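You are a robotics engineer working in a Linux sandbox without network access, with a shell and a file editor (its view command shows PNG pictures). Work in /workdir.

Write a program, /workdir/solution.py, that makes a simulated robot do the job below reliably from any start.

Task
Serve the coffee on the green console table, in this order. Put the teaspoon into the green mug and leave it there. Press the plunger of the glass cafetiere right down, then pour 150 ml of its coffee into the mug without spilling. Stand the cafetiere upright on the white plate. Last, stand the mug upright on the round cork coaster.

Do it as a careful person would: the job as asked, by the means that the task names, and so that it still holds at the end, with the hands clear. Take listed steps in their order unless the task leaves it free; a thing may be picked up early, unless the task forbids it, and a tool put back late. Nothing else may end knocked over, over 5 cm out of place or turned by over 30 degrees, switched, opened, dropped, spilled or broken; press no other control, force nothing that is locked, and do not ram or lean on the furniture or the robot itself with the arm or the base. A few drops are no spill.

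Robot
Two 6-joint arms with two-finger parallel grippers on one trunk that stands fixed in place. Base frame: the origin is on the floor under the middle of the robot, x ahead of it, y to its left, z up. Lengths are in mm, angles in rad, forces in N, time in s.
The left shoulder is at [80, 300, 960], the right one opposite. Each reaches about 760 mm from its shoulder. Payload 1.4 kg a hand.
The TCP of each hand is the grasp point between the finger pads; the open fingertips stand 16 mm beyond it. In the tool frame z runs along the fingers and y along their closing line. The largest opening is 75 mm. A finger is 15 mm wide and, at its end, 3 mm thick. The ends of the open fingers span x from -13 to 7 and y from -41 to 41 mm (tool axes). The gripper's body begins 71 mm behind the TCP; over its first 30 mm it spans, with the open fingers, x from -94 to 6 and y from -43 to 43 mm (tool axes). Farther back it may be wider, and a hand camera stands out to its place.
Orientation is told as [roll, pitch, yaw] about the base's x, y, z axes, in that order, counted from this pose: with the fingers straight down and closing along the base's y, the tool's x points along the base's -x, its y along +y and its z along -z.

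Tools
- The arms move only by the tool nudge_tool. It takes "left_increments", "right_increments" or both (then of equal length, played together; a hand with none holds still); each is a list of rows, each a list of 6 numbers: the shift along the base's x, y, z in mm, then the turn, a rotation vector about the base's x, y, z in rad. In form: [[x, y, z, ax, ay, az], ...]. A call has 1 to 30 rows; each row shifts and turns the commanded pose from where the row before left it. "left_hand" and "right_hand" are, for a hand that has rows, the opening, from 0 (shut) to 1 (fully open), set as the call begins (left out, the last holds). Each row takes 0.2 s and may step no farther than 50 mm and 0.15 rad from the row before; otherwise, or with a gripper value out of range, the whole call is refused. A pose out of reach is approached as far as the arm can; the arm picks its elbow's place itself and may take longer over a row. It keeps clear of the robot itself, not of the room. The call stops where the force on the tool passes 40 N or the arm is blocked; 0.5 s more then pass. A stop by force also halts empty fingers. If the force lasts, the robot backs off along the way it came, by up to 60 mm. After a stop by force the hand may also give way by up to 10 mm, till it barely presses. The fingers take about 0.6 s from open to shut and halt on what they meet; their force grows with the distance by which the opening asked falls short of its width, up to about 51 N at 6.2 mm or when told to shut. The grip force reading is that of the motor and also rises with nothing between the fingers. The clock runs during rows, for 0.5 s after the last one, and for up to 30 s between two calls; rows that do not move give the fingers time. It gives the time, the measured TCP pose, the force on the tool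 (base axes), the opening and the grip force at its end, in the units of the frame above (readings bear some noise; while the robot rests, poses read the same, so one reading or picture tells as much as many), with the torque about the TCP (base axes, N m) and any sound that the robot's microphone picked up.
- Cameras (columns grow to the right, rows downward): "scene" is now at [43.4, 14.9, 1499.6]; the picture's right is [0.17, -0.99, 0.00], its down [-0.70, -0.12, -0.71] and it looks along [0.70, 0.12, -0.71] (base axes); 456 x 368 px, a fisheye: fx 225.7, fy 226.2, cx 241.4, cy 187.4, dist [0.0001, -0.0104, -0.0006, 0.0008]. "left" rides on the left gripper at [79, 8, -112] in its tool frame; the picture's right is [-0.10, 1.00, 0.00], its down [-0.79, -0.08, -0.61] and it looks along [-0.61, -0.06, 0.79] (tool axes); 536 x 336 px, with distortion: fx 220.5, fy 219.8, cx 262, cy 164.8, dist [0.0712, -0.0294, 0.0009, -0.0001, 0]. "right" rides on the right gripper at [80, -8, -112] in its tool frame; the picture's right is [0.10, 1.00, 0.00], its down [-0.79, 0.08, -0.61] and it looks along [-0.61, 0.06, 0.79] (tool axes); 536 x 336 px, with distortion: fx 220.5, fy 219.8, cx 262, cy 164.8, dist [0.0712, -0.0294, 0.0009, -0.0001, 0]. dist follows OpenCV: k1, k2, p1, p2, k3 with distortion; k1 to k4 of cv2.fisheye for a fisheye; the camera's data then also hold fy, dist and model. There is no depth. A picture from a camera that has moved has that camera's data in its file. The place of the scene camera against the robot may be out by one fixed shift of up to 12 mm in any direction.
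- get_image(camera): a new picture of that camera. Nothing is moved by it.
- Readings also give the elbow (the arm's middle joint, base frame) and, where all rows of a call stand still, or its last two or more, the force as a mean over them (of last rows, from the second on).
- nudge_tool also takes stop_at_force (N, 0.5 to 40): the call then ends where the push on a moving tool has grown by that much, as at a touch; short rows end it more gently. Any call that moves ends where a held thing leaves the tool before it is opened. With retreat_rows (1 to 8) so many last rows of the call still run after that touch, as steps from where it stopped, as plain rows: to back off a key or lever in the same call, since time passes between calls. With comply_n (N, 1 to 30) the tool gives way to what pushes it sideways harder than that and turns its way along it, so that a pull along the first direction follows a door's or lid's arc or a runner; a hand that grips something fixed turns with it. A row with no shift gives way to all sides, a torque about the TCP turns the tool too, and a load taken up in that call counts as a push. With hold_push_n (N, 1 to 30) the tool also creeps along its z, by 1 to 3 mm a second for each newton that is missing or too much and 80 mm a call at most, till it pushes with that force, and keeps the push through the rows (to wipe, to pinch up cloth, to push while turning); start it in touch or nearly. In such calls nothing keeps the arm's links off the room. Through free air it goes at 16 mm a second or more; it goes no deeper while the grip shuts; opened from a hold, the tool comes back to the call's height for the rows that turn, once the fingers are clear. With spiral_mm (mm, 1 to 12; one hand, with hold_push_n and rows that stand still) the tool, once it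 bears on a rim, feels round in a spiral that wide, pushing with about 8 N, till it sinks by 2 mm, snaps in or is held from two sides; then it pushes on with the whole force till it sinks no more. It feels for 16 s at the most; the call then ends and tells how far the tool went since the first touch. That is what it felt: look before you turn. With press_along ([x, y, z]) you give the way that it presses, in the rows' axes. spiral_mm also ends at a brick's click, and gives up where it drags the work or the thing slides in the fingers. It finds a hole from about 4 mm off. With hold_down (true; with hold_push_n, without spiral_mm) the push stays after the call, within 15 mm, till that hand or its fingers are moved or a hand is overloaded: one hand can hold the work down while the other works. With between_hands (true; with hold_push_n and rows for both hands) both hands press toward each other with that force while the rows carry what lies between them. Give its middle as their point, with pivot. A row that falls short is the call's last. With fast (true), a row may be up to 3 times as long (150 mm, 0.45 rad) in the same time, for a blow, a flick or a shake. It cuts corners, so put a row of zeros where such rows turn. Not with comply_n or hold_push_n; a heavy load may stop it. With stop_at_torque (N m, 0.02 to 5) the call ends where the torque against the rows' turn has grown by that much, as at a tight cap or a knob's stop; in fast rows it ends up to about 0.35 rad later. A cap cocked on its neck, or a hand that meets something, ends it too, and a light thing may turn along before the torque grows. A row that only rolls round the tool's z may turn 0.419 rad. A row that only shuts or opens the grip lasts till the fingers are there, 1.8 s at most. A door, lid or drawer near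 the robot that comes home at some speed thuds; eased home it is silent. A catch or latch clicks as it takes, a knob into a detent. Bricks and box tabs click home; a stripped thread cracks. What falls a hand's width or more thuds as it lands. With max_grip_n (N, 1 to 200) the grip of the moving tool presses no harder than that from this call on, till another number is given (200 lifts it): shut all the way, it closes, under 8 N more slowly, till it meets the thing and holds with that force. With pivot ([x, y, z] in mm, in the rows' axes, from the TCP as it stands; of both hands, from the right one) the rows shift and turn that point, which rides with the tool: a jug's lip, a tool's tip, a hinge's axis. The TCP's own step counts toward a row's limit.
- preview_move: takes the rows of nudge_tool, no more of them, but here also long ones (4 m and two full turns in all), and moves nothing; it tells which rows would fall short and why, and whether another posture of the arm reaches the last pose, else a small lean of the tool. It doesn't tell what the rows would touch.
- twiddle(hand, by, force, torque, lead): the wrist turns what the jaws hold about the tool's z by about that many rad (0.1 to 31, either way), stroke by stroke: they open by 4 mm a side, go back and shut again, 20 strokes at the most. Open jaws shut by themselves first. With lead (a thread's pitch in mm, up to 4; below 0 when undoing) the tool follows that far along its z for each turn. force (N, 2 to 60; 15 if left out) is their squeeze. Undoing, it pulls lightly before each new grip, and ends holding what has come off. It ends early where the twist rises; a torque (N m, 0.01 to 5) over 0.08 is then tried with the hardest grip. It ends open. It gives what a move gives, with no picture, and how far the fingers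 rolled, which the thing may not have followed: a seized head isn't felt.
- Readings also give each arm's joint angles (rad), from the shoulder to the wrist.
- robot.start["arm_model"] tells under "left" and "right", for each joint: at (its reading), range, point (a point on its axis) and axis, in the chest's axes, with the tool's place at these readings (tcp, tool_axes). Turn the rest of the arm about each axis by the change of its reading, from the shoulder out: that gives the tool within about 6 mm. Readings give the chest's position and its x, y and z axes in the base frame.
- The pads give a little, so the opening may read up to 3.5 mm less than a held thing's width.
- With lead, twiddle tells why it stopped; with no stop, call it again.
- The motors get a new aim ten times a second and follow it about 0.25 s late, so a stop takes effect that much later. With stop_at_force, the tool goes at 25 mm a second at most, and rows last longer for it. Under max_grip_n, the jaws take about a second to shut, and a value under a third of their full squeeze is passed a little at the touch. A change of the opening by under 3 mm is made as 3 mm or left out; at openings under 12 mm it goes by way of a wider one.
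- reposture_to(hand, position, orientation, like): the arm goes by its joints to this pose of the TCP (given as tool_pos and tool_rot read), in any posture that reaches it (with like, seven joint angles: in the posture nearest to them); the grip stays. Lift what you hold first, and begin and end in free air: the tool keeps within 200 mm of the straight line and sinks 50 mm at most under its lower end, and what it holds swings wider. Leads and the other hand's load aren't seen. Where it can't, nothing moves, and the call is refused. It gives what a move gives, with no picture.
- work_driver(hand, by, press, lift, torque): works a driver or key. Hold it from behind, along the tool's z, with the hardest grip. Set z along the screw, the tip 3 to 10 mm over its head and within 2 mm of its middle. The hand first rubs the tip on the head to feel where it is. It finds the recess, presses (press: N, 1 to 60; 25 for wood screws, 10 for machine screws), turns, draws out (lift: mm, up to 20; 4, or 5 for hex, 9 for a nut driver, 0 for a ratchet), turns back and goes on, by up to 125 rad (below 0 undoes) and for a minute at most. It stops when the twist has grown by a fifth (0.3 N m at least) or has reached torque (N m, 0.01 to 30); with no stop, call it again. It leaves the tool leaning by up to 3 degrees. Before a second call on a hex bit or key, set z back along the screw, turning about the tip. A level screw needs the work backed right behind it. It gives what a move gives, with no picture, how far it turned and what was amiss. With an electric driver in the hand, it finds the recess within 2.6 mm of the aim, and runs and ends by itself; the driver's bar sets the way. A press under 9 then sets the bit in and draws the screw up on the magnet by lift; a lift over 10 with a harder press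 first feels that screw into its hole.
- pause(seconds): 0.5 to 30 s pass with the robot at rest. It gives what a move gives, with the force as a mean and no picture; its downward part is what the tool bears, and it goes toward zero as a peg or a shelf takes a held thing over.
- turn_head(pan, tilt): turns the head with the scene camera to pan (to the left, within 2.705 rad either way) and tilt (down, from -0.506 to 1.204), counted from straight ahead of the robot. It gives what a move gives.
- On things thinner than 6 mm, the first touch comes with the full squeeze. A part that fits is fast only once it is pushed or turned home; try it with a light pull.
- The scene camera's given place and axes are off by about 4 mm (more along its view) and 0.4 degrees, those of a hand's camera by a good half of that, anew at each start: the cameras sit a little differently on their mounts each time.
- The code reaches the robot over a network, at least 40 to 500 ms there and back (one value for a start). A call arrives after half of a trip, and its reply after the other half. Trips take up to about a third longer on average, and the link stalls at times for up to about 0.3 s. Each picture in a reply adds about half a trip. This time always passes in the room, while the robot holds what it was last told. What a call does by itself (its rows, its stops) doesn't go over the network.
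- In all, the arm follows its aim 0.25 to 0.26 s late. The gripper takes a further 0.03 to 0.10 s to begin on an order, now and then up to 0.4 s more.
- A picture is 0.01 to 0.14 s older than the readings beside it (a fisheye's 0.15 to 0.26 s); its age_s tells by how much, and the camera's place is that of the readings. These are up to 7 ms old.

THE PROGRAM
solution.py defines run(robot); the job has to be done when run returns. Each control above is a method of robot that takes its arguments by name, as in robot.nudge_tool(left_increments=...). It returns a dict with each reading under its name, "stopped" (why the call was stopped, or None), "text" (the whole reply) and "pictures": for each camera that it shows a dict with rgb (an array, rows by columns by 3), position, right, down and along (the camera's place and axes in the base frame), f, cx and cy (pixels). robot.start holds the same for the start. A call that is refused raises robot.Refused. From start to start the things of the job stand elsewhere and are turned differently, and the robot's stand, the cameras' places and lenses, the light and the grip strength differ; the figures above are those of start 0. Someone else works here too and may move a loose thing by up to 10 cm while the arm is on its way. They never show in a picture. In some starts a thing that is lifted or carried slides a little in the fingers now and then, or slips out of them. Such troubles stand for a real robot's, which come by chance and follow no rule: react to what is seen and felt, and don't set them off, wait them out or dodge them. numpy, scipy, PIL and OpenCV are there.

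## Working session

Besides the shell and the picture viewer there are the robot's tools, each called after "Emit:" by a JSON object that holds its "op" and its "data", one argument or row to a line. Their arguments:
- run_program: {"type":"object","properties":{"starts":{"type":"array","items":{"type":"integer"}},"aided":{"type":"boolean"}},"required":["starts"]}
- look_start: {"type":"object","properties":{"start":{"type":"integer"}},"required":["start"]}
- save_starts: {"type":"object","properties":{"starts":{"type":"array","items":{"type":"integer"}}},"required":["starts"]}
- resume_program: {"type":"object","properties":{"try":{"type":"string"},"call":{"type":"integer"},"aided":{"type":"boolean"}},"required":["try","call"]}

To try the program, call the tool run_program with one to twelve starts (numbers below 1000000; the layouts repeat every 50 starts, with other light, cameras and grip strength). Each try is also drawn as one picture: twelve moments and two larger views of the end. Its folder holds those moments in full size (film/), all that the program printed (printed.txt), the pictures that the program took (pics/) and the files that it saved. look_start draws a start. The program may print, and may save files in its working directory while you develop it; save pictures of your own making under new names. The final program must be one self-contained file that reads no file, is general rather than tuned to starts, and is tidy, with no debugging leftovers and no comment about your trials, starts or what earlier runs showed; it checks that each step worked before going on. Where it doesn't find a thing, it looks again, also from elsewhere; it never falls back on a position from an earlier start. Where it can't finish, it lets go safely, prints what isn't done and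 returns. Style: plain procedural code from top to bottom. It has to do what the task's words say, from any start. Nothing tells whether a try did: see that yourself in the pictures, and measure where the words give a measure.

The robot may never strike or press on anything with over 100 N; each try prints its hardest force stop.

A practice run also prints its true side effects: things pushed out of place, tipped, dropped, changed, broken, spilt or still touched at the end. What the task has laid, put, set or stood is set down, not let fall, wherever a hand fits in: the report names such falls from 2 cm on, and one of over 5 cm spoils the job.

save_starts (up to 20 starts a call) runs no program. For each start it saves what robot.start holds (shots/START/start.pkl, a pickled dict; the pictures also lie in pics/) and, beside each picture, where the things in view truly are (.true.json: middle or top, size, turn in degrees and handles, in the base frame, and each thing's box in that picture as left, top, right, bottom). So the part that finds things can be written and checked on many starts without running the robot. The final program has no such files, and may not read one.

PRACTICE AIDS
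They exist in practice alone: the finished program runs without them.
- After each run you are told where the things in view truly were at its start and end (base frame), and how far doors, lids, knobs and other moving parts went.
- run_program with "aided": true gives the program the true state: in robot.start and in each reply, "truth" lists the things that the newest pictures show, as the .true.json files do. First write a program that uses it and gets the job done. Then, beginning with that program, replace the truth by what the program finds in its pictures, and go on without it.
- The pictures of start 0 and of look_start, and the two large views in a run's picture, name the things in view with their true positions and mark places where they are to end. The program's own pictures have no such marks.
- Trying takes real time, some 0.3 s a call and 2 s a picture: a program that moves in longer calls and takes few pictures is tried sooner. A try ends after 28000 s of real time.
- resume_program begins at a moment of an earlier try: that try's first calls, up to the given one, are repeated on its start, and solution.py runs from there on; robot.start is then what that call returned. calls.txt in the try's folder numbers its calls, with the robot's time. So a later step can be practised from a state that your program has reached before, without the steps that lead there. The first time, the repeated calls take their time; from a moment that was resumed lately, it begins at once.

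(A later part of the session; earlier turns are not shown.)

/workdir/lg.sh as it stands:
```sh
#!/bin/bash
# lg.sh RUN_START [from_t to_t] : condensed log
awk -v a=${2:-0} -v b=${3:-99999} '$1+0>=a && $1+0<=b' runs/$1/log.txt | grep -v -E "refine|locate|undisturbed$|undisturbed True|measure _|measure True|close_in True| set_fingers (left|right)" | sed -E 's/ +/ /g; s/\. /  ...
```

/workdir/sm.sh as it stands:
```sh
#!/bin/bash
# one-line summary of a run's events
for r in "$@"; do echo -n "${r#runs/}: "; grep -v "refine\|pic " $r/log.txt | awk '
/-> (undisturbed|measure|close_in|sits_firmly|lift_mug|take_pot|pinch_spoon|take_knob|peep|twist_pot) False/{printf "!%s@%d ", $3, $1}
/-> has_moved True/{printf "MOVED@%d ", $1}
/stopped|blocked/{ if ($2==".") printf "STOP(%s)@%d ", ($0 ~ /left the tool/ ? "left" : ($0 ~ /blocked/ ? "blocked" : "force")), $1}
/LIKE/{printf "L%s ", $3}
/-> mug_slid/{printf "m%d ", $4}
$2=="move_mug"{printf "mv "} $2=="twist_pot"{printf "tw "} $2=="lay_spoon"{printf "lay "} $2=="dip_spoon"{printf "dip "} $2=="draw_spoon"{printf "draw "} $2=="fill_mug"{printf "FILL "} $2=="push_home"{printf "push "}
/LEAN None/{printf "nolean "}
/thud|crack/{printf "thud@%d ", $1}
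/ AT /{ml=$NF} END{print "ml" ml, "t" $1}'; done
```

Emit:
{"op": "run_program", "data": {
  "starts": [130,131,132,134,135,136,137,139,142,145]
}}

```text
start 130: the program ran to its end; ended at 399 s after 201 calls; force stops 0; side effects: none; picture: runs/038_start130/film.png
truly, at the start (base frame, mm): teaspoon middle [474.0, 138.0, 919.0], turned 114.0 degrees; green mug middle [629.0, 141.0, 962.0], turned 97.0 degrees; cafetiere plunger middle [477.0, -67.0, 1115.0], slid to 0.2 (shut 0.0, open 118.0); cafetiere middle [504.0, -61.0, 996.0], turned 12.0 degrees; side plate middle [543.0, -263.0, 922.0], turned 74.0 degrees; coaster middle [484.0, 311.0, 915.0], turned -179.0 degrees; left console drawer middle [597.0, 226.0, 808.0], slid to 0.0 (shut 0.0, open 270.0); right console drawer middle [597.0, -407.0, 808.0], slid to 0.0 (shut 0.0, open 270.0); fork middle [648.0, 227.0, 798.0], turned -180.0 degrees; cafetiere lid middle [477.0, -67.0, 1094.0], turned 12.0 degrees; middle console drawer middle [597.0, -90.0, 808.0], slid to 0.0 (shut 0.0, open 270.0); colander middle [640.0, 245.0, 604.0], turned -145.0 degrees
truly, at the end (base frame, mm): teaspoon middle [491.0, 316.0, 982.0], turned -161.0 degrees; green mug middle [480.0, 330.0, 968.0], turned 102.0 degrees; cafetiere plunger middle [544.0, -261.0, 1004.0], slid to 118.0 (shut 0.0, open 118.0); cafetiere middle [567.0, -277.0, 1002.0], turned -33.0 degrees; side plate middle [543.0, -263.0, 922.0], turned 74.0 degrees; coaster middle [484.0, 311.0, 915.0], turned -179.0 degrees; cafetiere lid middle [544.0, -261.0, 1100.0], turned -34.0 degrees; right console drawer middle [597.0, -407.0, 808.0], slid to 0.0 (shut 0.0, open 270.0); blender dial middle [691.0, -518.0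, 986.0], turned to 0.0 degrees (shut 0.0, open 90.0)
truly, parts that move: cafetiere plunger slides from 0 (shut) to 118 (open) mm: 0.2 at the start, 0.2 to 118 on the way, 118 at the end; left console drawer slides from 0 (shut) to 270 (open) mm: 0 at the start, 0 to 0 on the way, 0 at the end; right console drawer slides from 0 (shut) to 270 (open) mm: 0 at the start, 0 to 0 on the way, 0 at the end; middle console drawer slides from 0 (shut) to 270 (open) mm: 0 at the start, 0 to 0 on the way, 0 at the end; blender dial turns from 0 (shut) to 90 (open) degrees: 0 at the start, 0 to 0 on the way, 0 at the end; blender rotor turns from 0 (shut) to 360 (open) degrees: -0 at the start, -0 to -0 on the way, -0 at the end

start 131: the program ran to its end; ended at 379 s after 203 calls; force stops 0; side effects: none; picture: runs/038_start131/film.png
truly, at the start (base frame, mm): teaspoon middle [493.0, 129.0, 919.0], turned -91.0 degrees; green mug middle [609.0, 107.0, 962.0], turned -168.0 degrees; cafetiere plunger middle [532.0, -75.0, 1115.0], slid to 0.2 (shut 0.0, open 118.0); cafetiere middle [504.0, -78.0, 996.0], turned -173.0 degrees; side plate middle [546.0, -275.0, 922.0], turned 7.0 degrees; coaster middle [628.0, 390.0, 915.0], turned -4.0 degrees; left console drawer middle [597.0, 176.0, 808.0], slid to 0.0 (shut 0.0, open 270.0); right console drawer middle [597.0, -457.0, 808.0], slid to 0.0 (shut 0.0, open 270.0); middle console drawer middle [597.0, -140.0, 808.0], slid to 0.0 (shut 0.0, open 270.0); cafetiere lid middle [532.0, -75.0, 1094.0], turned -173.0 degrees
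truly, at the end (base frame, mm): teaspoon middle [639.0, 387.0, 982.0], turned 173.0 degrees; green mug middle [612.0, 389.0, 968.0], turned -172.0 degrees; cafetiere plunger middle [548.0, -279.0, 1004.0], slid to 118.0 (shut 0.0, open 118.0); cafetiere middle [572.0, -293.0, 1002.0], turned -29.0 degrees; side plate middle [546.0, -275.0, 922.0], turned 8.0 degrees; coaster middle [628.0, 390.0, 915.0], turned -4.0 degrees; cafetiere lid middle [548.0, -279.0, 1100.0], turned -29.0 degrees; right console drawer middle [597.0, -457.0, 808.0], slid to 0.0 (shut 0.0, open 270.0); blender dial middle [691.0, -568.0, 986.0], turned to 0.0 degrees (shut 0.0, open 90.0)
truly, parts that move: cafetiere plunger slides from 0 (shut) to 118 (open) mm: 0.2 at the start, 0.2 to 118 on the way, 118 at the end; left console drawer slides from 0 (shut) to 270 (open) mm: 0 at the start, 0 to 0 on the way, 0 at the end; right console drawer slides from 0 (shut) to 270 (open) mm: 0 at the start, 0 to 0 on the way, 0 at the end; middle console drawer slides from 0 (shut) to 270 (open) mm: 0 at the start, 0 to 0 on the way, 0 at the end; blender dial turns from 0 (shut) to 90 (open) degrees: 0 at the start, 0 to 0 on the way, 0 at the end

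start 132: the program ran to its end; ended at 399 s after 226 calls; force stops 0; side effects: none; picture: runs/038_start132/film.png
truly, at the start (base frame, mm): teaspoon middle [459.0, 6.0, 919.0], turned -95.0 degrees; green mug middle [625.0, 56.0, 962.0], turned -64.0 degrees; cafetiere plunger middle [587.0, -137.0, 1115.0], slid to 0.2 (shut 0.0, open 118.0); cafetiere middle [588.0, -109.0, 996.0], turned 89.0 degrees; side plate middle [551.0, -359.0, 922.0], turned -177.0 degrees; coaster middle [622.0, 245.0, 915.0], turned -39.0 degrees; middle console drawer middle [597.0, -190.0, 808.0], slid to 0.0 (shut 0.0, open 270.0); left console drawer middle [597.0, 126.0, 808.0], slid to 0.0 (shut 0.0, open 270.0); right console drawer middle [597.0, -507.0, 808.0], slid to 0.0 (shut 0.0, open 270.0); cafetiere lid middle [587.0, -137.0, 1094.0], turned 89.0 degrees
truly, at the end (base frame, mm): teaspoon middle [617.0, 254.0, 982.0], turned -64.0 degrees; green mug middle [639.0, 242.0, 968.0], turned -12.0 degrees; cafetiere plunger middle [545.0, -361.0, 1004.0], slid to 118.0 (shut 0.0, open 118.0); cafetiere middle [563.0, -382.0, 1002.0], turned -50.0 degrees; side plate middle [551.0, -359.0, 922.0], turned -177.0 degrees; coaster middle [622.0, 245.0, 915.0], turned -39.0 degrees; cafetiere lid middle [545.0, -361.0, 1100.0], turned -49.0 degrees; right console drawer middle [597.0, -507.0, 808.0], slid to 0.0 (shut 0.0, open 270.0)
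truly, parts that move: cafetiere plunger slides from 0 (shut) to 118 (open) mm: 0.2 at the start, 0.2 to 118 on the way, 118 at the end; middle console drawer slides from 0 (shut) to 270 (open) mm: 0 at the start, 0 to 0 on the way, 0 at the end; left console drawer slides from 0 (shut) to 270 (open) mm: 0 at the start, 0 to 0 on the way, 0 at the end; right console drawer slides from 0 (shut) to 270 (open) mm: 0 at the start, 0 to 0 on the way, 0 at the end; blender dial turns from 0 (shut) to 90 (open) degrees: 0 at the start, 0 to 0 on the way, 0 at the end; blender rotor turns from 0 (shut) to 360 (open) degrees: -0 at the start, -0 to -0 on the way, -0 at the end

start 134: the program ran to its end; ended at 421 s after 227 calls; force stops 0; side effects: none; picture: runs/038_start134/film.png
truly, at the start (base frame, mm): teaspoon middle [465.0, 106.0, 919.0], turned -97.0 degrees; green mug middle [573.0, 152.0, 962.0], turned -171.0 degrees; cafetiere plunger middle [605.0, -11.0, 1115.0], slid to 0.2 (shut 0.0, open 118.0); cafetiere middle [632.0, -3.0, 996.0], turned 17.0 degrees; side plate middle [542.0, -269.0, 922.0], turned 175.0 degrees; coaster middle [559.0, 365.0, 915.0], turned 78.0 degrees; left console drawer middle [597.0, 226.0, 808.0], slid to 0.0 (shut 0.0, open 270.0); right console drawer middle [597.0, -407.0, 808.0], slid to 0.0 (shut 0.0, open 270.0); middle console drawer middle [597.0, -90.0, 808.0], slid to 0.0 (shut 0.0, open 270.0); colander middle [640.0, 245.0, 604.0], turned -145.0 degrees
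truly, at the end (base frame, mm): teaspoon middle [579.0, 366.0, 986.0], turned -150.0 degrees; green mug middle [540.0, 363.0, 968.0], turned -166.0 degrees; cafetiere plunger middle [541.0, -272.0, 1004.0], slid to 118.0 (shut 0.0, open 118.0); cafetiere middle [564.0, -287.0, 1002.0], turned -32.0 degrees; side plate middle [542.0, -269.0, 922.0], turned 175.0 degrees; coaster middle [559.0, 365.0, 915.0], turned 78.0 degrees; cafetiere lid middle [541.0, -272.0, 1100.0], turned -33.0 degrees; right console drawer middle [597.0, -407.0, 808.0], slid to 0.0 (shut 0.0, open 270.0); blender dial middle [691.0, -518.0, 986.0], turned to 0.0 degrees (shut 0.0, open 90.0); left console drawer middle [597.0, 226.0, 808.0], slid to 0.0 (shut 0.0, open 270.0)
truly, parts that move: cafetiere plunger slides from 0 (shut) to 118 (open) mm: 0.2 at the start, 0.2 to 118 on the way, 118 at the end; left console drawer slides from 0 (shut) to 270 (open) mm: 0 at the start, 0 to 0 on the way, 0 at the end; right console drawer slides from 0 (shut) to 270 (open) mm: 0 at the start, 0 to 0 on the way, 0 at the end; middle console drawer slides from 0 (shut) to 270 (open) mm: 0 at the start, 0 to 0 on the way, 0 at the end; blender dial turns from 0 (shut) to 90 (open) degrees: 0 at the start, 0 to 0 on the way, 0 at the end; blender rotor turns from 0 (shut) to 360 (open) degrees: -0 at the start, -0 to -0 on the way, -0 at the end

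start 135: the program ran to its end; ended at 456 s after 265 calls; force stops 0; side effects: none; picture: runs/038_start135/film.png
truly, at the start (base frame, mm): teaspoon middle [450.0, 109.0, 919.0], turned 68.0 degrees; green mug middle [602.0, 139.0, 962.0], turned -78.0 degrees; cafetiere plunger middle [489.0, -64.0, 1115.0], slid to 0.2 (shut 0.0, open 118.0); cafetiere middle [517.0, -67.0, 996.0], turned -7.0 degrees; side plate middle [482.0, -289.0, 922.0], turned 11.0 degrees; coaster middle [439.0, 289.0, 915.0], turned 165.0 degrees; coaster middle [528.0, -457.0, 790.0], turned -180.0 degrees; right console drawer middle [547.0, -457.0, 808.0], slid to 0.0 (shut 0.0, open 270.0); left console drawer middle [547.0, 176.0, 808.0], slid to 0.0 (shut 0.0, open 270.0); middle console drawer middle [547.0, -140.0, 808.0], slid to 0.0 (shut 0.0, open 270.0); blender dial middle [641.0, -568.0, 986.0], turned to 0.0 degrees (shut 0.0, open 90.0); colander middle [590.0, 195.0, 604.0], turned -145.0 degrees; cafetiere lid middle [489.0, -64.0, 1094.0], turned -7.0 degrees; mixing bowl middle [590.0, 195.0, 578.0], turned -180.0 degrees
truly, at the end (base frame, mm): teaspoon middle [442.0, 306.0, 986.0], turned -85.0 degrees; green mug middle [464.0, 286.0, 968.0], turned -7.0 degrees; cafetiere plunger middle [479.0, -293.0, 1004.0], slid to 118.0 (shut 0.0, open 118.0); cafetiere middle [502.0, -309.0, 1002.0], turned -33.0 degrees; side plate middle [482.0, -289.0, 922.0], turned 11.0 degrees; coaster middle [439.0, 289.0, 915.0], turned 165.0 degrees; cafetiere lid middle [479.0, -293.0, 1100.0], turned -34.0 degrees; right console drawer middle [547.0, -457.0, 808.0], slid to 0.0 (shut 0.0, open 270.0); blender dial middle [641.0, -568.0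, 986.0], turned to 0.0 degrees (shut 0.0, open 90.0); left console drawer middle [547.0, 176.0, 808.0], slid to 0.0 (shut 0.0, open 270.0); grey cookbook middle [730.0, -440.0, 1054.0], turned -180.0 degrees; black cookbook middle [732.0, -400.0, 1058.0], turned -180.0 degrees; red cookbook middle [734.0, -360.0, 1051.0], turned -180.0 degrees
truly, parts that move: cafetiere plunger slides from 0 (shut) to 118 (open) mm: 0.2 at the start, 0.2 to 118 on the way, 118 at the end; right console drawer slides from 0 (shut) to 270 (open) mm: 0 at the start, 0 to 0 on the way, 0 at the end; left console drawer slides from 0 (shut) to 270 (open) mm: 0 at the start, 0 to 0 on the way, 0 at the end; middle console drawer slides from 0 (shut) to 270 (open) mm: 0 at the start, 0 to 0 on the way, 0 at the end; blender dial turns from 0 (shut) to 90 (open) degrees: 0 at the start, 0 to 0 on the way, 0 at the end; blender rotor turns from 0 (shut) to 360 (open) degrees: -0 at the start, -0 to -0 on the way, -0 at the end

start 136: the program ran to its end; ended at 333 s after 209 calls; force stops 0; side effects: none; picture: runs/038_start136/film.png
truly, at the start (base frame, mm): teaspoon middle [409.0, 81.0, 919.0], turned 84.0 degrees; green mug middle [539.0, 129.0, 962.0], turned -97.0 degrees; cafetiere plunger middle [546.0, -68.0, 1115.0], slid to 0.2 (shut 0.0, open 118.0); cafetiere middle [538.0, -42.0, 996.0], turned 107.0 degrees; side plate middle [492.0, -326.0, 922.0], turned 15.0 degrees; coaster middle [559.0, 371.0, 915.0], turned -130.0 degrees; left console drawer middle [547.0, 176.0, 808.0], slid to 0.0 (shut 0.0, open 270.0); right console drawer middle [547.0, -457.0, 808.0], slid to 0.0 (shut 0.0, open 270.0); middle console drawer middle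 [547.0, -140.0, 808.0], slid to 0.0 (shut 0.0, open 270.0); cafetiere lid middle [546.0, -68.0, 1094.0], turned 107.0 degrees; colander middle [590.0, 195.0, 604.0], turned -145.0 degrees; mixing bowl middle [590.0, 195.0, 578.0], turned -180.0 degrees; blender dial middle [641.0, -568.0, 986.0], turned to 0.0 degrees (shut 0.0, open 90.0)
truly, at the end (base frame, mm): teaspoon middle [565.0, 387.0, 984.0], turned -67.0 degrees; green mug middle [581.0, 368.0, 968.0], turned -11.0 degrees; cafetiere plunger middle [491.0, -324.0, 1004.0], slid to 118.0 (shut 0.0, open 118.0); cafetiere middle [509.0, -345.0, 1002.0], turned -50.0 degrees; side plate middle [492.0, -326.0, 922.0], turned 15.0 degrees; coaster middle [559.0, 371.0, 915.0], turned -130.0 degrees; cafetiere lid middle [491.0, -324.0, 1100.0], turned -49.0 degrees; right console drawer middle [547.0, -457.0, 808.0], slid to 0.0 (shut 0.0, open 270.0); blender dial middle [641.0, -568.0, 986.0], turned to 0.0 degrees (shut 0.0, open 90.0); grey cookbook middle [730.0, -440.0, 1054.0], turned -180.0 degrees; black cookbook middle [732.0, -400.0, 1058.0], turned -180.0 degrees; red cookbook middle [734.0, -360.0, 1051.0], turned -180.0 degrees; left console drawer middle [547.0, 176.0, 808.0], slid to 0.0 (shut 0.0, open 270.0); white cookbook middle [737.0, -326.0, 1041.0], turned -180.0 degrees; cream cookbook middle [738.0, -299.0, 1039.0], turned -180.0 degrees
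truly, parts that move: cafetiere plunger slides from 0 (shut) to 118 (open) mm: 0.2 at the start, 0.2 to 118 on the way, 118 at the end; left console drawer slides from 0 (shut) to 270 (open) mm: 0 at the start, 0 to 0 on the way, 0 at the end; right console drawer slides from 0 (shut) to 270 (open) mm: 0 at the start, 0 to 0 on the way, 0 at the end; middle console drawer slides from 0 (shut) to 270 (open) mm: 0 at the start, 0 to 0 on the way, 0 at the end; blender dial turns from 0 (shut) to 90 (open) degrees: 0 at the start, 0 to 0 on the way, 0 at the end; blender rotor turns from 0 (shut) to 360 (open) degrees: -0 at the start, -0 to -0 on the way, -0 at the end

start 137: the program ran to its end; ended at 396 s after 230 calls; force stops 0; side effects: spare plate was pushed out of place; picture: runs/038_start137/film.png
truly, at the start (base frame, mm): teaspoon middle [435.0, 230.0, 919.0], turned 68.0 degrees; green mug middle [562.0, 143.0, 962.0], turned 125.0 degrees; cafetiere plunger middle [520.0, 0.0, 1115.0], slid to 0.2 (shut 0.0, open 118.0); cafetiere middle [520.0, -28.0, 996.0], turned -90.0 degrees; side plate middle [482.0, -262.0, 922.0], turned -99.0 degrees; coaster middle [596.0, 361.0, 915.0], turned 156.0 degrees; left console drawer middle [547.0, 226.0, 808.0], slid to 0.0 (shut 0.0, open 270.0); fork middle [598.0, 227.0, 798.0], turned -180.0 degrees; middle console drawer middle [547.0, -90.0, 808.0], slid to 0.0 (shut 0.0, open 270.0); right console drawer middle [547.0, -407.0, 808.0], slid to 0.0 (shut 0.0, open 270.0); cafetiere lid middle [520.0, 0.0, 1094.0], turned -90.0 degrees; colander middle [590.0, 245.0, 604.0], turned -145.0 degrees; mixing bowl middle [590.0, 245.0, 578.0], turned -180.0 degrees; blender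 dial middle [641.0, -518.0, 986.0], turned to 0.0 degrees (shut 0.0, open 90.0)
truly, at the end (base frame, mm): teaspoon middle [446.0, 143.0, 982.0], turned -159.0 degrees; green mug middle [415.0, 158.0, 962.0], turned 117.0 degrees; cafetiere plunger middle [472.0, -42.0, 1010.0], slid to 118.0 (shut 0.0, open 118.0); cafetiere middle [469.0, -69.0, 1009.0], turned -95.0 degrees; side plate middle [420.0, -83.0, 922.0], turned -138.0 degrees; coaster middle [596.0, 361.0, 915.0], turned 156.0 degrees; blender dial middle [641.0, -518.0, 986.0], turned to 0.0 degrees (shut 0.0, open 90.0); right console drawer middle [547.0, -407.0, 808.0], slid to 0.0 (shut 0.0, open 270.0); cafetiere lid middle [493.0, -41.0, 1104.0], turned -95.0 degrees; left console drawer middle [547.0, 226.0, 808.0], slid to 0.0 (shut 0.0, open 270.0); grey cookbook middle [730.0, -390.0, 1054.0], turned -180.0 degrees; black cookbook middle [732.0, -350.0, 1058.0], turned -180.0 degrees; red cookbook middle [734.0, -310.0, 1051.0], turned -180.0 degrees; blender jug middle [710.0, -524.0, 1195.0], turned -168.0 degrees; blender rotor middle [738.0, -518.0, 1099.0], turned to -0.0 degrees (shut 0.0, open 360.0); white cookbook middle [737.0, -276.0, 1041.0], turned -180.0 degrees
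truly, parts that move: cafetiere plunger slides from 0 (shut) to 118 (open) mm: 0.2 at the start, 0.2 to 118 on the way, 118 at the end; left console drawer slides from 0 (shut) to 270 (open) mm: 0 at the start, 0 to 0 on the way, 0 at the end; middle console drawer slides from 0 (shut) to 270 (open) mm: 0 at the start, 0 to 0 on the way, 0 at the end; right console drawer slides from 0 (shut) to 270 (open) mm: 0 at the start, 0 to 0 on the way, 0 at the end; blender dial turns from 0 (shut) to 90 (open) degrees: 0 at the start, 0 to 0 on the way, 0 at the end; blender rotor turns from 0 (shut) to 360 (open) degrees: -0 at the start, -0 to -0 on the way, -0 at the end
Not done: the cafetiere is not on the plate; the mug is not on the coaster.

start 139: the program ran to its end; ended at 382 s after 231 calls; force stops 0; side effects: none; picture: runs/038_start139/film.png
truly, at the start (base frame, mm): teaspoon middle [423.0, 153.0, 919.0], turned 86.0 degrees; green mug middle [612.0, 109.0, 962.0], turned 2.0 degrees; cafetiere plunger middle [534.0, -47.0, 1115.0], slid to 0.2 (shut 0.0, open 118.0); cafetiere middle [558.0, -34.0, 996.0], turned 28.0 degrees; side plate middle [480.0, -312.0, 922.0], turned 162.0 degrees; coaster middle [554.0, 355.0, 915.0], turned 6.0 degrees; right console drawer middle [547.0, -457.0, 808.0], slid to 0.0 (shut 0.0, open 270.0); left console drawer middle [547.0, 176.0, 808.0], slid to 0.0 (shut 0.0, open 270.0); middle console drawer middle [547.0, -140.0, 808.0], slid to 0.0 (shut 0.0, open 270.0); blender dial middle [641.0, -568.0, 986.0], turned to 0.0 degrees (shut 0.0, open 90.0); colander middle [590.0, 195.0, 604.0], turned -145.0 degrees; mixing bowl middle [590.0, 195.0, 578.0], turned -180.0 degrees
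truly, at the end (base frame, mm): teaspoon middle [566.0, 354.0, 986.0], turned -158.0 degrees; green mug middle [569.0, 354.0, 968.0], turned 4.0 degrees; cafetiere plunger middle [484.0, -312.0, 1004.0], slid to 118.0 (shut 0.0, open 118.0); cafetiere middle [505.0, -330.0, 1002.0], turned -41.0 degrees; side plate middle [480.0, -312.0, 922.0], turned 162.0 degrees; coaster middle [554.0, 355.0, 915.0], turned 6.0 degrees; cafetiere lid middle [484.0, -312.0, 1100.0], turned -41.0 degrees; right console drawer middle [547.0, -457.0, 808.0], slid to 0.0 (shut 0.0, open 270.0); blender dial middle [641.0, -568.0, 986.0], turned to 0.0 degrees (shut 0.0, open 90.0); grey cookbook middle [730.0, -440.0, 1054.0], turned -180.0 degrees; black cookbook middle [732.0, -400.0, 1058.0], turned -180.0 degrees; red cookbook middle [734.0, -360.0, 1051.0], turned -180.0 degrees; white cookbook middle [737.0, -326.0, 1041.0], turned -180.0 degrees; cream cookbook middle [738.0, -299.0, 1039.0], turned -180.0 degrees; left console drawer middle [547.0, 176.0, 808.0], slid to 0.0 (shut 0.0, open 270.0)
truly, parts that move: cafetiere plunger slides from 0 (shut) to 118 (open) mm: 0.2 at the start, 0.2 to 118 on the way, 118 at the end; right console drawer slides from 0 (shut) to 270 (open) mm: 0 at the start, 0 to 0 on the way, 0 at the end; left console drawer slides from 0 (shut) to 270 (open) mm: 0 at the start, 0 to 0 on the way, 0 at the end; middle console drawer slides from 0 (shut) to 270 (open) mm: 0 at the start, 0 to 0 on the way, 0 at the end; blender dial turns from 0 (shut) to 90 (open) degrees: 0 at the start, 0 to 0 on the way, 0 at the end; blender rotor turns from 0 (shut) to 360 (open) degrees: -0 at the start, -0 to -0 on the way, -0 at the end

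start 142: the program ran to its end; ended at 387 s after 233 calls; force stops 0; side effects: none; picture: runs/038_start142/film.png
truly, at the start (base frame, mm): teaspoon middle [431.0, 143.0, 919.0], turned -98.0 degrees; green mug middle [612.0, 90.0, 962.0], turned -120.0 degrees; cafetiere plunger middle [558.0, -107.0, 1115.0], slid to 0.2 (shut 0.0, open 118.0); cafetiere middle [531.0, -100.0, 996.0], turned 164.0 degrees; side plate middle [468.0, -285.0, 922.0], turned -86.0 degrees; coaster middle [585.0, 346.0, 915.0], turned 21.0 degrees; left console drawer middle [547.0, 176.0, 808.0], slid to 0.0 (shut 0.0, open 270.0); coaster middle [528.0, -457.0, 790.0], turned -180.0 degrees; right console drawer middle [547.0, -457.0, 808.0], slid to 0.0 (shut 0.0, open 270.0); blender dial middle [641.0, -568.0, 986.0], turned to 0.0 degrees (shut 0.0, open 90.0)
truly, at the end (base frame, mm): teaspoon middle [590.0, 358.0, 984.0], turned -90.0 degrees; green mug middle [601.0, 333.0, 968.0], turned -36.0 degrees; cafetiere plunger middle [469.0, -291.0, 1004.0], slid to 118.0 (shut 0.0, open 118.0); cafetiere middle [493.0, -306.0, 1002.0], turned -32.0 degrees; side plate middle [468.0, -285.0, 922.0], turned -85.0 degrees; coaster middle [585.0, 346.0, 915.0], turned 21.0 degrees; cafetiere lid middle [469.0, -291.0, 1100.0], turned -31.0 degrees; right console drawer middle [547.0, -457.0, 808.0], slid to 0.0 (shut 0.0, open 270.0); blender dial middle [641.0, -568.0, 986.0], turned to 0.0 degrees (shut 0.0, open 90.0); grey cookbook middle [730.0, -440.0, 1054.0], turned -180.0 degrees; black cookbook middle [732.0, -400.0, 1058.0], turned -180.0 degrees; red cookbook middle [734.0, -360.0, 1051.0], turned -180.0 degrees; left console drawer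 middle [547.0, 176.0, 808.0], slid to 0.0 (shut 0.0, open 270.0); white cookbook middle [737.0, -326.0, 1041.0], turned -180.0 degrees; cream cookbook middle [738.0, -299.0, 1039.0], turned -180.0 degrees
truly, parts that move: cafetiere plunger slides from 0 (shut) to 118 (open) mm: 0.2 at the start, 0.2 to 118 on the way, 118 at the end; left console drawer slides from 0 (shut) to 270 (open) mm: 0 at the start, 0 to 0 on the way, 0 at the end; right console drawer slides from 0 (shut) to 270 (open) mm: 0 at the start, 0 to 0 on the way, 0 at the end; blender dial turns from 0 (shut) to 90 (open) degrees: 0 at the start, 0 to 0 on the way, 0 at the end; middle console drawer slides from 0 (shut) to 270 (open) mm: 0 at the start, 0 to 0 on the way, 0 at the end; blender rotor turns from 0 (shut) to 360 (open) degrees: -0 at the start, -0 to -0 on the way, -0 at the end

start 145: the program ran to its end; ended at 300 s after 136 calls; force stops 0; side effects: none; picture: runs/038_start145/film.png
truly, at the start (base frame, mm): teaspoon middle [475.0, 111.0, 919.0], turned 74.0 degrees; green mug middle [657.0, 144.0, 962.0], turned 67.0 degrees; cafetiere plunger middle [654.0, -41.0, 1115.0], slid to 0.2 (shut 0.0, open 118.0); cafetiere middle [629.0, -52.0, 996.0], turned -156.0 degrees; side plate middle [560.0, -250.0, 922.0], turned -180.0 degrees; coaster middle [628.0, 392.0, 915.0], turned 125.0 degrees; left console drawer middle [597.0, 176.0, 808.0], slid to 0.0 (shut 0.0, open 270.0); middle console drawer middle [597.0, -140.0, 808.0], slid to 0.0 (shut 0.0, open 270.0); right console drawer middle [597.0, -457.0, 808.0], slid to 0.0 (shut 0.0, open 270.0)
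truly, at the end (base frame, mm): green mug middle [657.0, 144.0, 962.0], turned 67.0 degrees; cafetiere plunger middle [654.0, -41.0, 998.0], slid to 118.0 (shut 0.0, open 118.0); cafetiere middle [628.0, -51.0, 996.0], turned -157.0 degrees; side plate middle [560.0, -250.0, 922.0], turned -180.0 degrees; coaster middle [628.0, 392.0, 915.0], turned 125.0 degrees; right console drawer middle [597.0, -457.0, 808.0], slid to 0.0 (shut 0.0, open 270.0); blender dial middle [691.0, -568.0, 986.0], turned to 0.0 degrees (shut 0.0, open 90.0)
truly, parts that move: cafetiere plunger slides from 0 (shut) to 118 (open) mm: 0.2 at the start, 0.2 to 118 on the way, 118 at the end; left console drawer slides from 0 (shut) to 270 (open) mm: 0 at the start, 0 to 0 on the way, 0 at the end; middle console drawer slides from 0 (shut) to 270 (open) mm: 0 at the start, 0 to 0 on the way, 0 at the end; right console drawer slides from 0 (shut) to 270 (open) mm: 0 at the start, 0 to 0 on the way, 0 at the end; blender dial turns from 0 (shut) to 90 (open) degrees: 0 at the start, 0 to 0 on the way, 0 at the end
Not done: the plunger is not pressed down; the 150 ml are not poured; the cafetiere is not on the plate; the mug is not on the coaster.
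```

```bash
cd /workdir; ./sm.sh runs/038* | cut -c1-300; W=170 ./lg.sh 038_start137 215 400 | grep -v "part knob\|ML 0\| r 4 <\|pic .* left$" | head -120
```

```text
038_start130: dip push mv m1 tw L0.71 FILL L0.93 L0.96 m-2 m-3 ml149 t396.6
038_start131: dip push STOP(blocked)@104 mv m-3 tw L0.92 FILL L0.89 L0.92 m-8 m-7 ml154 t377.2
038_start132: dip push STOP(blocked)@103 mv m0 tw tw L0.89 FILL L0.85 L0.72 m0 m0 ml151 t397.6
038_start134: dip push mv m0 tw tw L0.95 FILL L0.97 L0.92 STOP(left)@366 !lift_mug@371 m0 m-3 ml148 t419.7
038_start135: STOP(left)@45 !undisturbed@72 !close_in@72 !pinch_spoon@72 lay dip push mv STOP(left)@220 mv m-3 tw L0.86 FILL L0.86 L0.71 m-4 m-3 ml152 t455.4
038_start136: dip push mv m-4 tw tw L0.80 FILL L0.86 L0.52 m-5 m-5 ml149 t333.0
038_start137: dip push mv m3 L0.23 !sits_firmly@169 tw L0.82 FILL L0.92 L0.75 MOVED@306 L0.22 !sits_firmly@307 ml156 t396.0
038_start139: dip push mv m-3 tw tw L0.35 FILL L0.88 L0.41 m-2 m-2 ml152 t381.6
038_start142: !undisturbed@35 !close_in@35 !pinch_spoon@35 dip push mv m0 tw L0.19 !sits_firmly@222 L0.90 FILL L0.76 L0.67 m-3 m-3 ml155 t386.8
038_start145: dip push push STOP(blocked)@146 push STOP(blocked)@183 push push push ml0 t300.1
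 215.7  l 26 <[310 410 1100] h-25 p38 r-0> err [0 0.4 2.7] [0.7 -0.7 0] lag 3 F [1.1,-2.3,-2.2] gap 0.0 35.6 w0.0 
 215.7 pic 44 scene
 215.7 pic 46 right
 215.7 AT coaster [598.9 355.9 2.2] mug [427.1 136.9 116.4] plate [480.3 -266.9 -2.8] pot [437.7 14.6 -102] knob 209.0 lean -111 ml 0
 215.7 SNAP 6 calls 109
 215.7 pour_coffee
 215.7 place_mug
 215.7 -> place_mug True
 215.7 take_pot
 215.7 close_in right pot <[95 11 72] h90 p18 r0> _ 41.00
 215.7 travel right <[336 -61 1004] h-12 p18 r0> 41.00
 228.8  r 38 <[336 -61 1004] h-12 p18 r0> err [-1.5 0.4 -1.1] [0.2 0.2 -0.1] lag 3 F [0.0,2.2,2.5] gap 40.7 0.1 w0.0 
 228.8 pic 47 scene
 228.8 pic 49 right
 231.4 pic 50 scene
 231.4 pic 52 right
 233.5  r 1 <[385 -70 988] h-12 p18 r-0> err [-0.8 -1.7 -1.4] [-0.7 0.5 -0] lag 4 F [-2.3,-6.0,-1.8] gap 40.7 0.1 w0.0 
 235.1  r 5 <[428 -80 984] h-13 p18 r0> err [-2.6 -0.9 -0.4] [-0.3 0.4 0.3] lag 7 F [-4.0,-3.9,-0.6] gap 40.7 0.1 w0.0 
 236.7 -> set_fingers 11.50
 236.7 pic 53 right
 236.7 -> take_pot True
 236.7 peep -0.35 _
 236.7 travel left <[389 171 1189] h-51 p36 r-90> 0
 241.3  l 17 <[389 171 1189] h-51 p36 r-90> err [0.6 0 -1] [0.2 0.1 0.2] lag 4 F [-3.0,1.4,-2.4] gap 0.0 35.7 w0.0 
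 241.3 part mug [0.1 0.9 0.6] 0.59
 241.3 LEAN 6
 241.3 -> peep True
 246.3  r 19 <[391 -70 1010] h-34 p18 r2> err [-1.8 -1.9 -1] [-0.2 0.5 -0.2] lag 55 F [-0.8,-5.8,-9.9] gap 11.5 51.7 w8.7 
 246.3 sits_firmly right
 246.3 pic 55 right
 246.3 LIKE 0.82 [-8 0]
 246.3 -> sits_firmly True
 246.3 fill_mug -1.48
 249.1  r 10 <[453 -48 1089] h-8 p13 r-44> err [-1.1 -3.1 -4.3] [-0.6 0.4 -0.2] lag 61 F [-2.7,-0.4,-10.6] gap 11.5 52.0 w8.7 
 249.9  r 1 <[453 -48 1089] h-8 p13 r-44> err [0.1 1.3 1.7] [0 0 0.3] lag 59 F [-3.9,-6.9,-12.5] gap 11.5 52.5 w9.2 
 249.9 pour_on -1.48 0.79
 249.9 part mug [0.2 0.9 0.4] 0.64
 251.6 part mug [0.1 1 0.7] 0.65
 253.3 part mug [0.4 1.2 0.5] 0.63
 255.0 part mug [0.5 1.2 0.5] 0.63
 256.7 part mug [0.6 1.1 0.5] 0.61
 258.4 part mug [0.4 1.1 0.6] 0.65
 260.2 part mug [0.3 1.2 0.7] 0.61
 261.8 part mug [0.4 1.3 0.6] 0.55
 263.5 part mug [0.3 1.3 0.8] 0.58
 265.2 part mug [0.2 1.1 0.6] 0.53
 266.9 part mug [0.2 1.1 0.6] 0.55
 268.8 part mug [0.2 1.1 0.6] 0.54
 270.5 part mug [0.1 1.1 0.6] 0.55
 272.3 part mug [0.3 1 0.4] 0.53
 273.9 part mug [0.2 1.2 0.6] 0.51
 273.9 ML -4 tilt 62.7
 275.6 part mug [0.1 1.4 0.6] 0.52
 275.6 ML 14 tilt 64.2
 277.4 part mug [0.4 1.3 0.4] 0.51
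 277.4 ML 39 tilt 64.7
 279.1 part mug [0.4 1.4 0.4] 0.52
 279.1 ML 67 tilt 66.3
 280.8 part mug [0.8 1.1 0.3] 0.49
 280.8 ML 94 tilt 67.1
 282.4 part mug [1.1 1.1 0.1] 0.45
 282.4 ML 109 tilt 67.5
 284.1 part mug [1.4 0.9 -0.1] 0.47
 284.1 ML 124 tilt 68.1
 285.8 part mug [1.1 0.8 0.2] 0.46
 285.8 ML 137 tilt 68.1
 287.4 part mug [0.9 1.3 0.2] 0.47
 287.4 ML 142 tilt 67.9
 289.1 part mug [1.3 1.2 -0.1] 0.46
 289.1 ML 146 tilt 68.3
 289.1 -> pour_on 1.19
 294.0 part mug [1.9 0.9 -0.3] 0.48
 294.0 ML 156 tilt 54.3
 294.0 -> fill_mug 0.95
 297.4  r 12 <[391 -70 1010] h-34 p18 r2> err [0.5 -0.5 1.8] [0.2 -0.4 -0.7] lag 43 F [-1.9,-11.3,-9.8] gap 11.3 52.4 w7.7 
 297.4 sits_firmly right
 297.4 pic 81 right
 297.4 LIKE 0.92 [-3 -1]
 297.4 -> sits_firmly True
 297.4 stand_on right plate _
 301.3  r 8 <[510 -169 1026] h30 p18 r2> err [-1.1 -2.6 -0.4] [0.2 0.3 -0.2] lag 64 F [-6.2,0.1,-9.5] gap 11.3 52.3 w7.7 
 301.3 sits_firmly right
 301.3 pic 82 right
 301.3 LIKE 0.75 [0 0]
 301.3 -> sits_firmly True
 303.8  r 7 <[556 -316 1026] h51 p18 r2> err [-11 16.8 13.7] [4.6 2.3 2.7] lag 24 F [-6.8,7.4,-6.4] gap 12.7 51.8 w7.7 
 304.6  r 1 <[556 -316 1026] h51 p18 r2> err [-10.1 13 12.2] [4.6 1.9 2.2] lag 26 F [-1.3,2.6,1.1] gap 12.4 51.7 w6.2 
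 305.4  r 1 <[556 -316 1026] h51 p18 r2> err [-9.6 11.9 11] [4.1 1.6 2.3] lag 36 F [-5.6,6.0,1.4] gap 12.4 52.7 w4.7 
 306.2  r 1 <[556 -316 1026] h51 p18 r2> err [-8.4 10 9.9] [3.5 1.3 2] lag 46 F [-6.8,5.1,3.3] gap 12.7 52.6 w3.2 
 306.2 has_moved plate
 306.2 pic 83 scene
 306.2 pic 85 right
 306.2 -> has_moved True
 307.7  r 1 <[542 -294 1026] h53 p18 r2> err [2.5 -6.6 12.7] [1 -0.6 -1.3] lag 22 F [5.0,-3.2,6.0] gap 12.9 51.7 w3.2 
 307.7 sits_firmly right
 307.7 pic 86 right
 307.7 LIKE 0.22 [-14 1]
 307.7 -> sits_firmly False
 307.7 release right
 311.6  r 15 <[428 -80 1026] h-12 p18 r2> err [8.2 -31.8 16] [-5.9 -3.7 -7.7] lag 30 F [-1.2,-6.7,-3.9] gap 12.4 52.0 w3.2 
 311.6 set_down right [463.5 -27 -1.9]
 315.9  r 18 <[441 -120 984] h-20 p18 r0> err [11.9 -13.3 42.5] [-2 -7.3 -5.7] lag 33 F [-3.0,-2.6,6.9] gap 12.4 51.7 w0.0 
 315.9 let_go right 41.00 [10.3 -0 -96.5]
 316.8  r 1 <[453 -133 1027] h-26 p10 r1> err [1 -2.6 3.4] [-3.3 0.1 -1.3] lag 15 F [-3.3,-0.9,-2.1] gap 12.4 51.5 w0.0 
 318.2 -> set_fingers 41.40
 320.2  r 7 <[366 -91 1034] h-26 p10 r1> err [7.3 -8.7 11.1] [-4.4 -3.3 -2.8] lag 4 F [0.3,-7.0,-1.7] gap 41.4 0.0 w0.0 
 320.2 -> pour_coffee True
 320.2 travel left <[310 410 1100] h-25 p38 r0> gap=0
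 324.4  l 17 <[310 410 1100] h-25 p38 r-0> err [-0.6 -0.2 -0.6] [0.1 0.2 0] lag 3 F [2.8,1.5,3.6] gap 0.0 35.9 w0.0 
 324.4 travel right <[310 -410 1100] h25 p38 r-0> gap=0
 333.5  r 39 <[310 -410 1100] h25 p38 r0> err [-2.6 0.8 2.3] [-0.5 -0.1 0] lag 3 F [0.5,1.8,-2.9] gap 0.0 25.9 w0.0 
 333.5 pic 87 scene
 333.5 pic 89 right
 333.5 travel left <[320 270 1170] h-12 p40 r0>
 344.4  l 13 <[320 270 1170] h-12 p40 r-0> err [1.6 0.9 4.6] [0.1 -0.6 0.1] lag 3 F [0.5,2.8,0.4] gap 0.0 35.6 w0.0 
 344.4 travel right <[320 -270 1170] h12 p40 r-0>
 347.8  r 13 <[320 -270 1170] h12 p40 r0> err [-1.6 -0.3 2.3] [0.3 -0.4 -0.3] lag 5 F [1.3,-1.7,2.9] gap 0.0 26.1 w0.0 
 349.1 pic 90 scene
 349.1 pic 92 right
 349.1 travel left <[310 410 1100] h-25 p38 r0> gap=0
```

View /workdir/runs/038_start137/film.png

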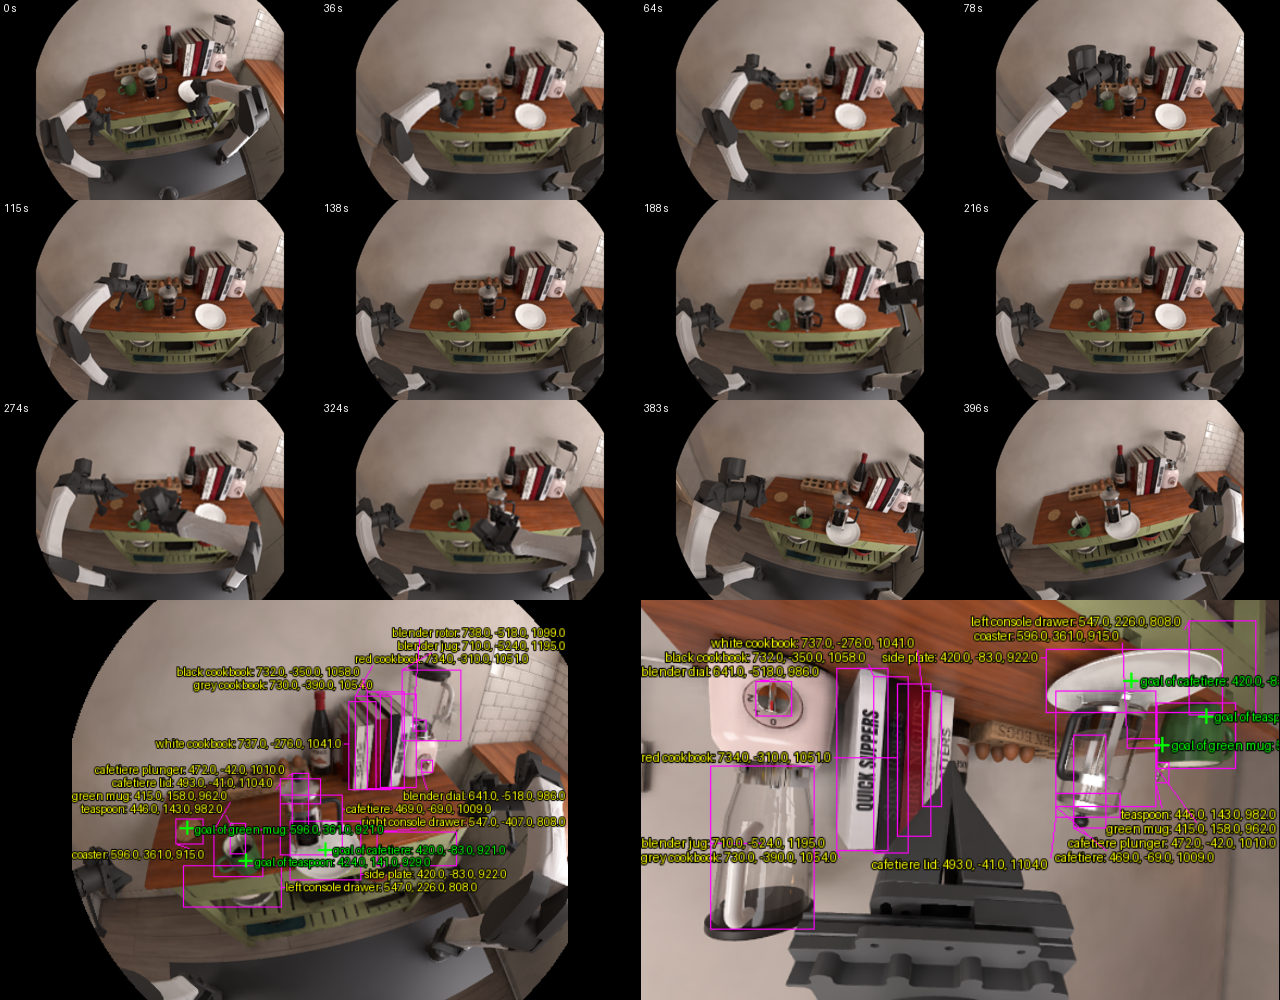

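```bash
cd /workdir; export OMP_NUM_THREADS=1 OPENBLAS_NUM_THREADS=1; cat ov2.py; python ov2.py 038_start137 1.2 3 82 83 84 85 86 55; W=170 ./lg.sh 038_start137 160 190
```

```text
# ov2.py RUN scale cols idx.. : draw the held thing as believed
exec(open('/workdir/vw.py').read().split("if __name__")[0])
def drawheld(s,v,fr,sc,col=(0,255,255),im=None):
    if im is None: im=draw(s,v,[],sc)
    sh,px,n=expected_edges(s,v,{s.held:outline(s,s.held)},lambda st:(camera_pose(v,s.x),[fr]),np.zeros(1))[:3]
    for a in px: cv2.circle(im,tuple(np.clip((a+.5)*sc-.5,-9,2999).round().astype(int)),1,col,-1)
    return im
if __name__=='__main__':
    run,sc,cols=sys.argv[1],float(sys.argv[2]),int(sys.argv[3]);ims=[]
    for a in sys.argv[4:]:
        r=run
        if '/' in a: r,a=a.split('/')
        s,v=logged(r,int(a));im=drawheld(s,v,held_frame(s,'right' if s.held=='pot' else 'left'),sc);cv2.putText(im,r[-7:]+' '+a,(4,16),0,.5,(0,255,255),1);ims.append(im)
    sheet(ims,cols)
 164.0  l 17 <[388 172 1189] h-51 p36 r-90> err [2.8 0.6 1] [0.3 -0.5 0.3] lag 2 F [-5.3,-1.6,-6.3] gap 0.0 40.6 w0.0 
 164.0 pic 36 left
 164.0 part mug [-0.1 1 1] 0.60
 164.0 LEAN 6
 164.0 ML 0 tilt 1.3
 164.0 -> peep True
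 169.1  r 19 <[391 -69 1010] h-34 p18 r2> err [-1.8 -0.9 -1.3] [-0.4 0.7 -0.1] lag 55 F [0.2,-1.4,-10.5] gap 12.2 51.6 w8.7 
 169.1 sits_firmly right
 169.1 pic 37 right
 169.1 LIKE 0.23 [-14 8]
 169.1 -> sits_firmly False
 169.1 release right
 169.1 set_down right [434.1 14.1 -2.2]
 172.0  r 11 <[389 -70 984] h-35 p18 r0> err [3.4 4.9 13.1] [1 -3.4 0.3] lag 13 F [0.7,-2.8,2.0] gap 12.2 52.1 w0.0 
 172.0 let_go right 41.00 [10.3 -0 -96.5]
 172.8  r 1 <[389 -70 984] h-35 p18 r0> err [3.5 4.7 12.8] [0.8 -3.4 0.5] lag 22 F [0.1,4.5,4.0] gap 12.2 52.3 w0.0 
 174.2 -> set_fingers 41.20
 176.2  r 7 <[311 -15 1004] h-35 p18 r0> err [16.3 53.5 -22.2] [9.5 -0.3 5.7] lag 6 F [-0.9,-10.7,-1.3] gap 41.2 0.1 w0.0 
 176.2 -> pour_coffee False
 176.2 travel left <[310 410 1100] h-25 p38 r0> gap=0
 180.3  l 17 <[310 410 1100] h-25 p38 r-0> err [-1.2 0 -0.8] [-0.2 0 0.2] lag 3 F [2.7,2.5,3.6] gap 0.0 39.6 w0.0 
 180.3 travel right <[310 -410 1100] h25 p38 r-0> gap=0
```

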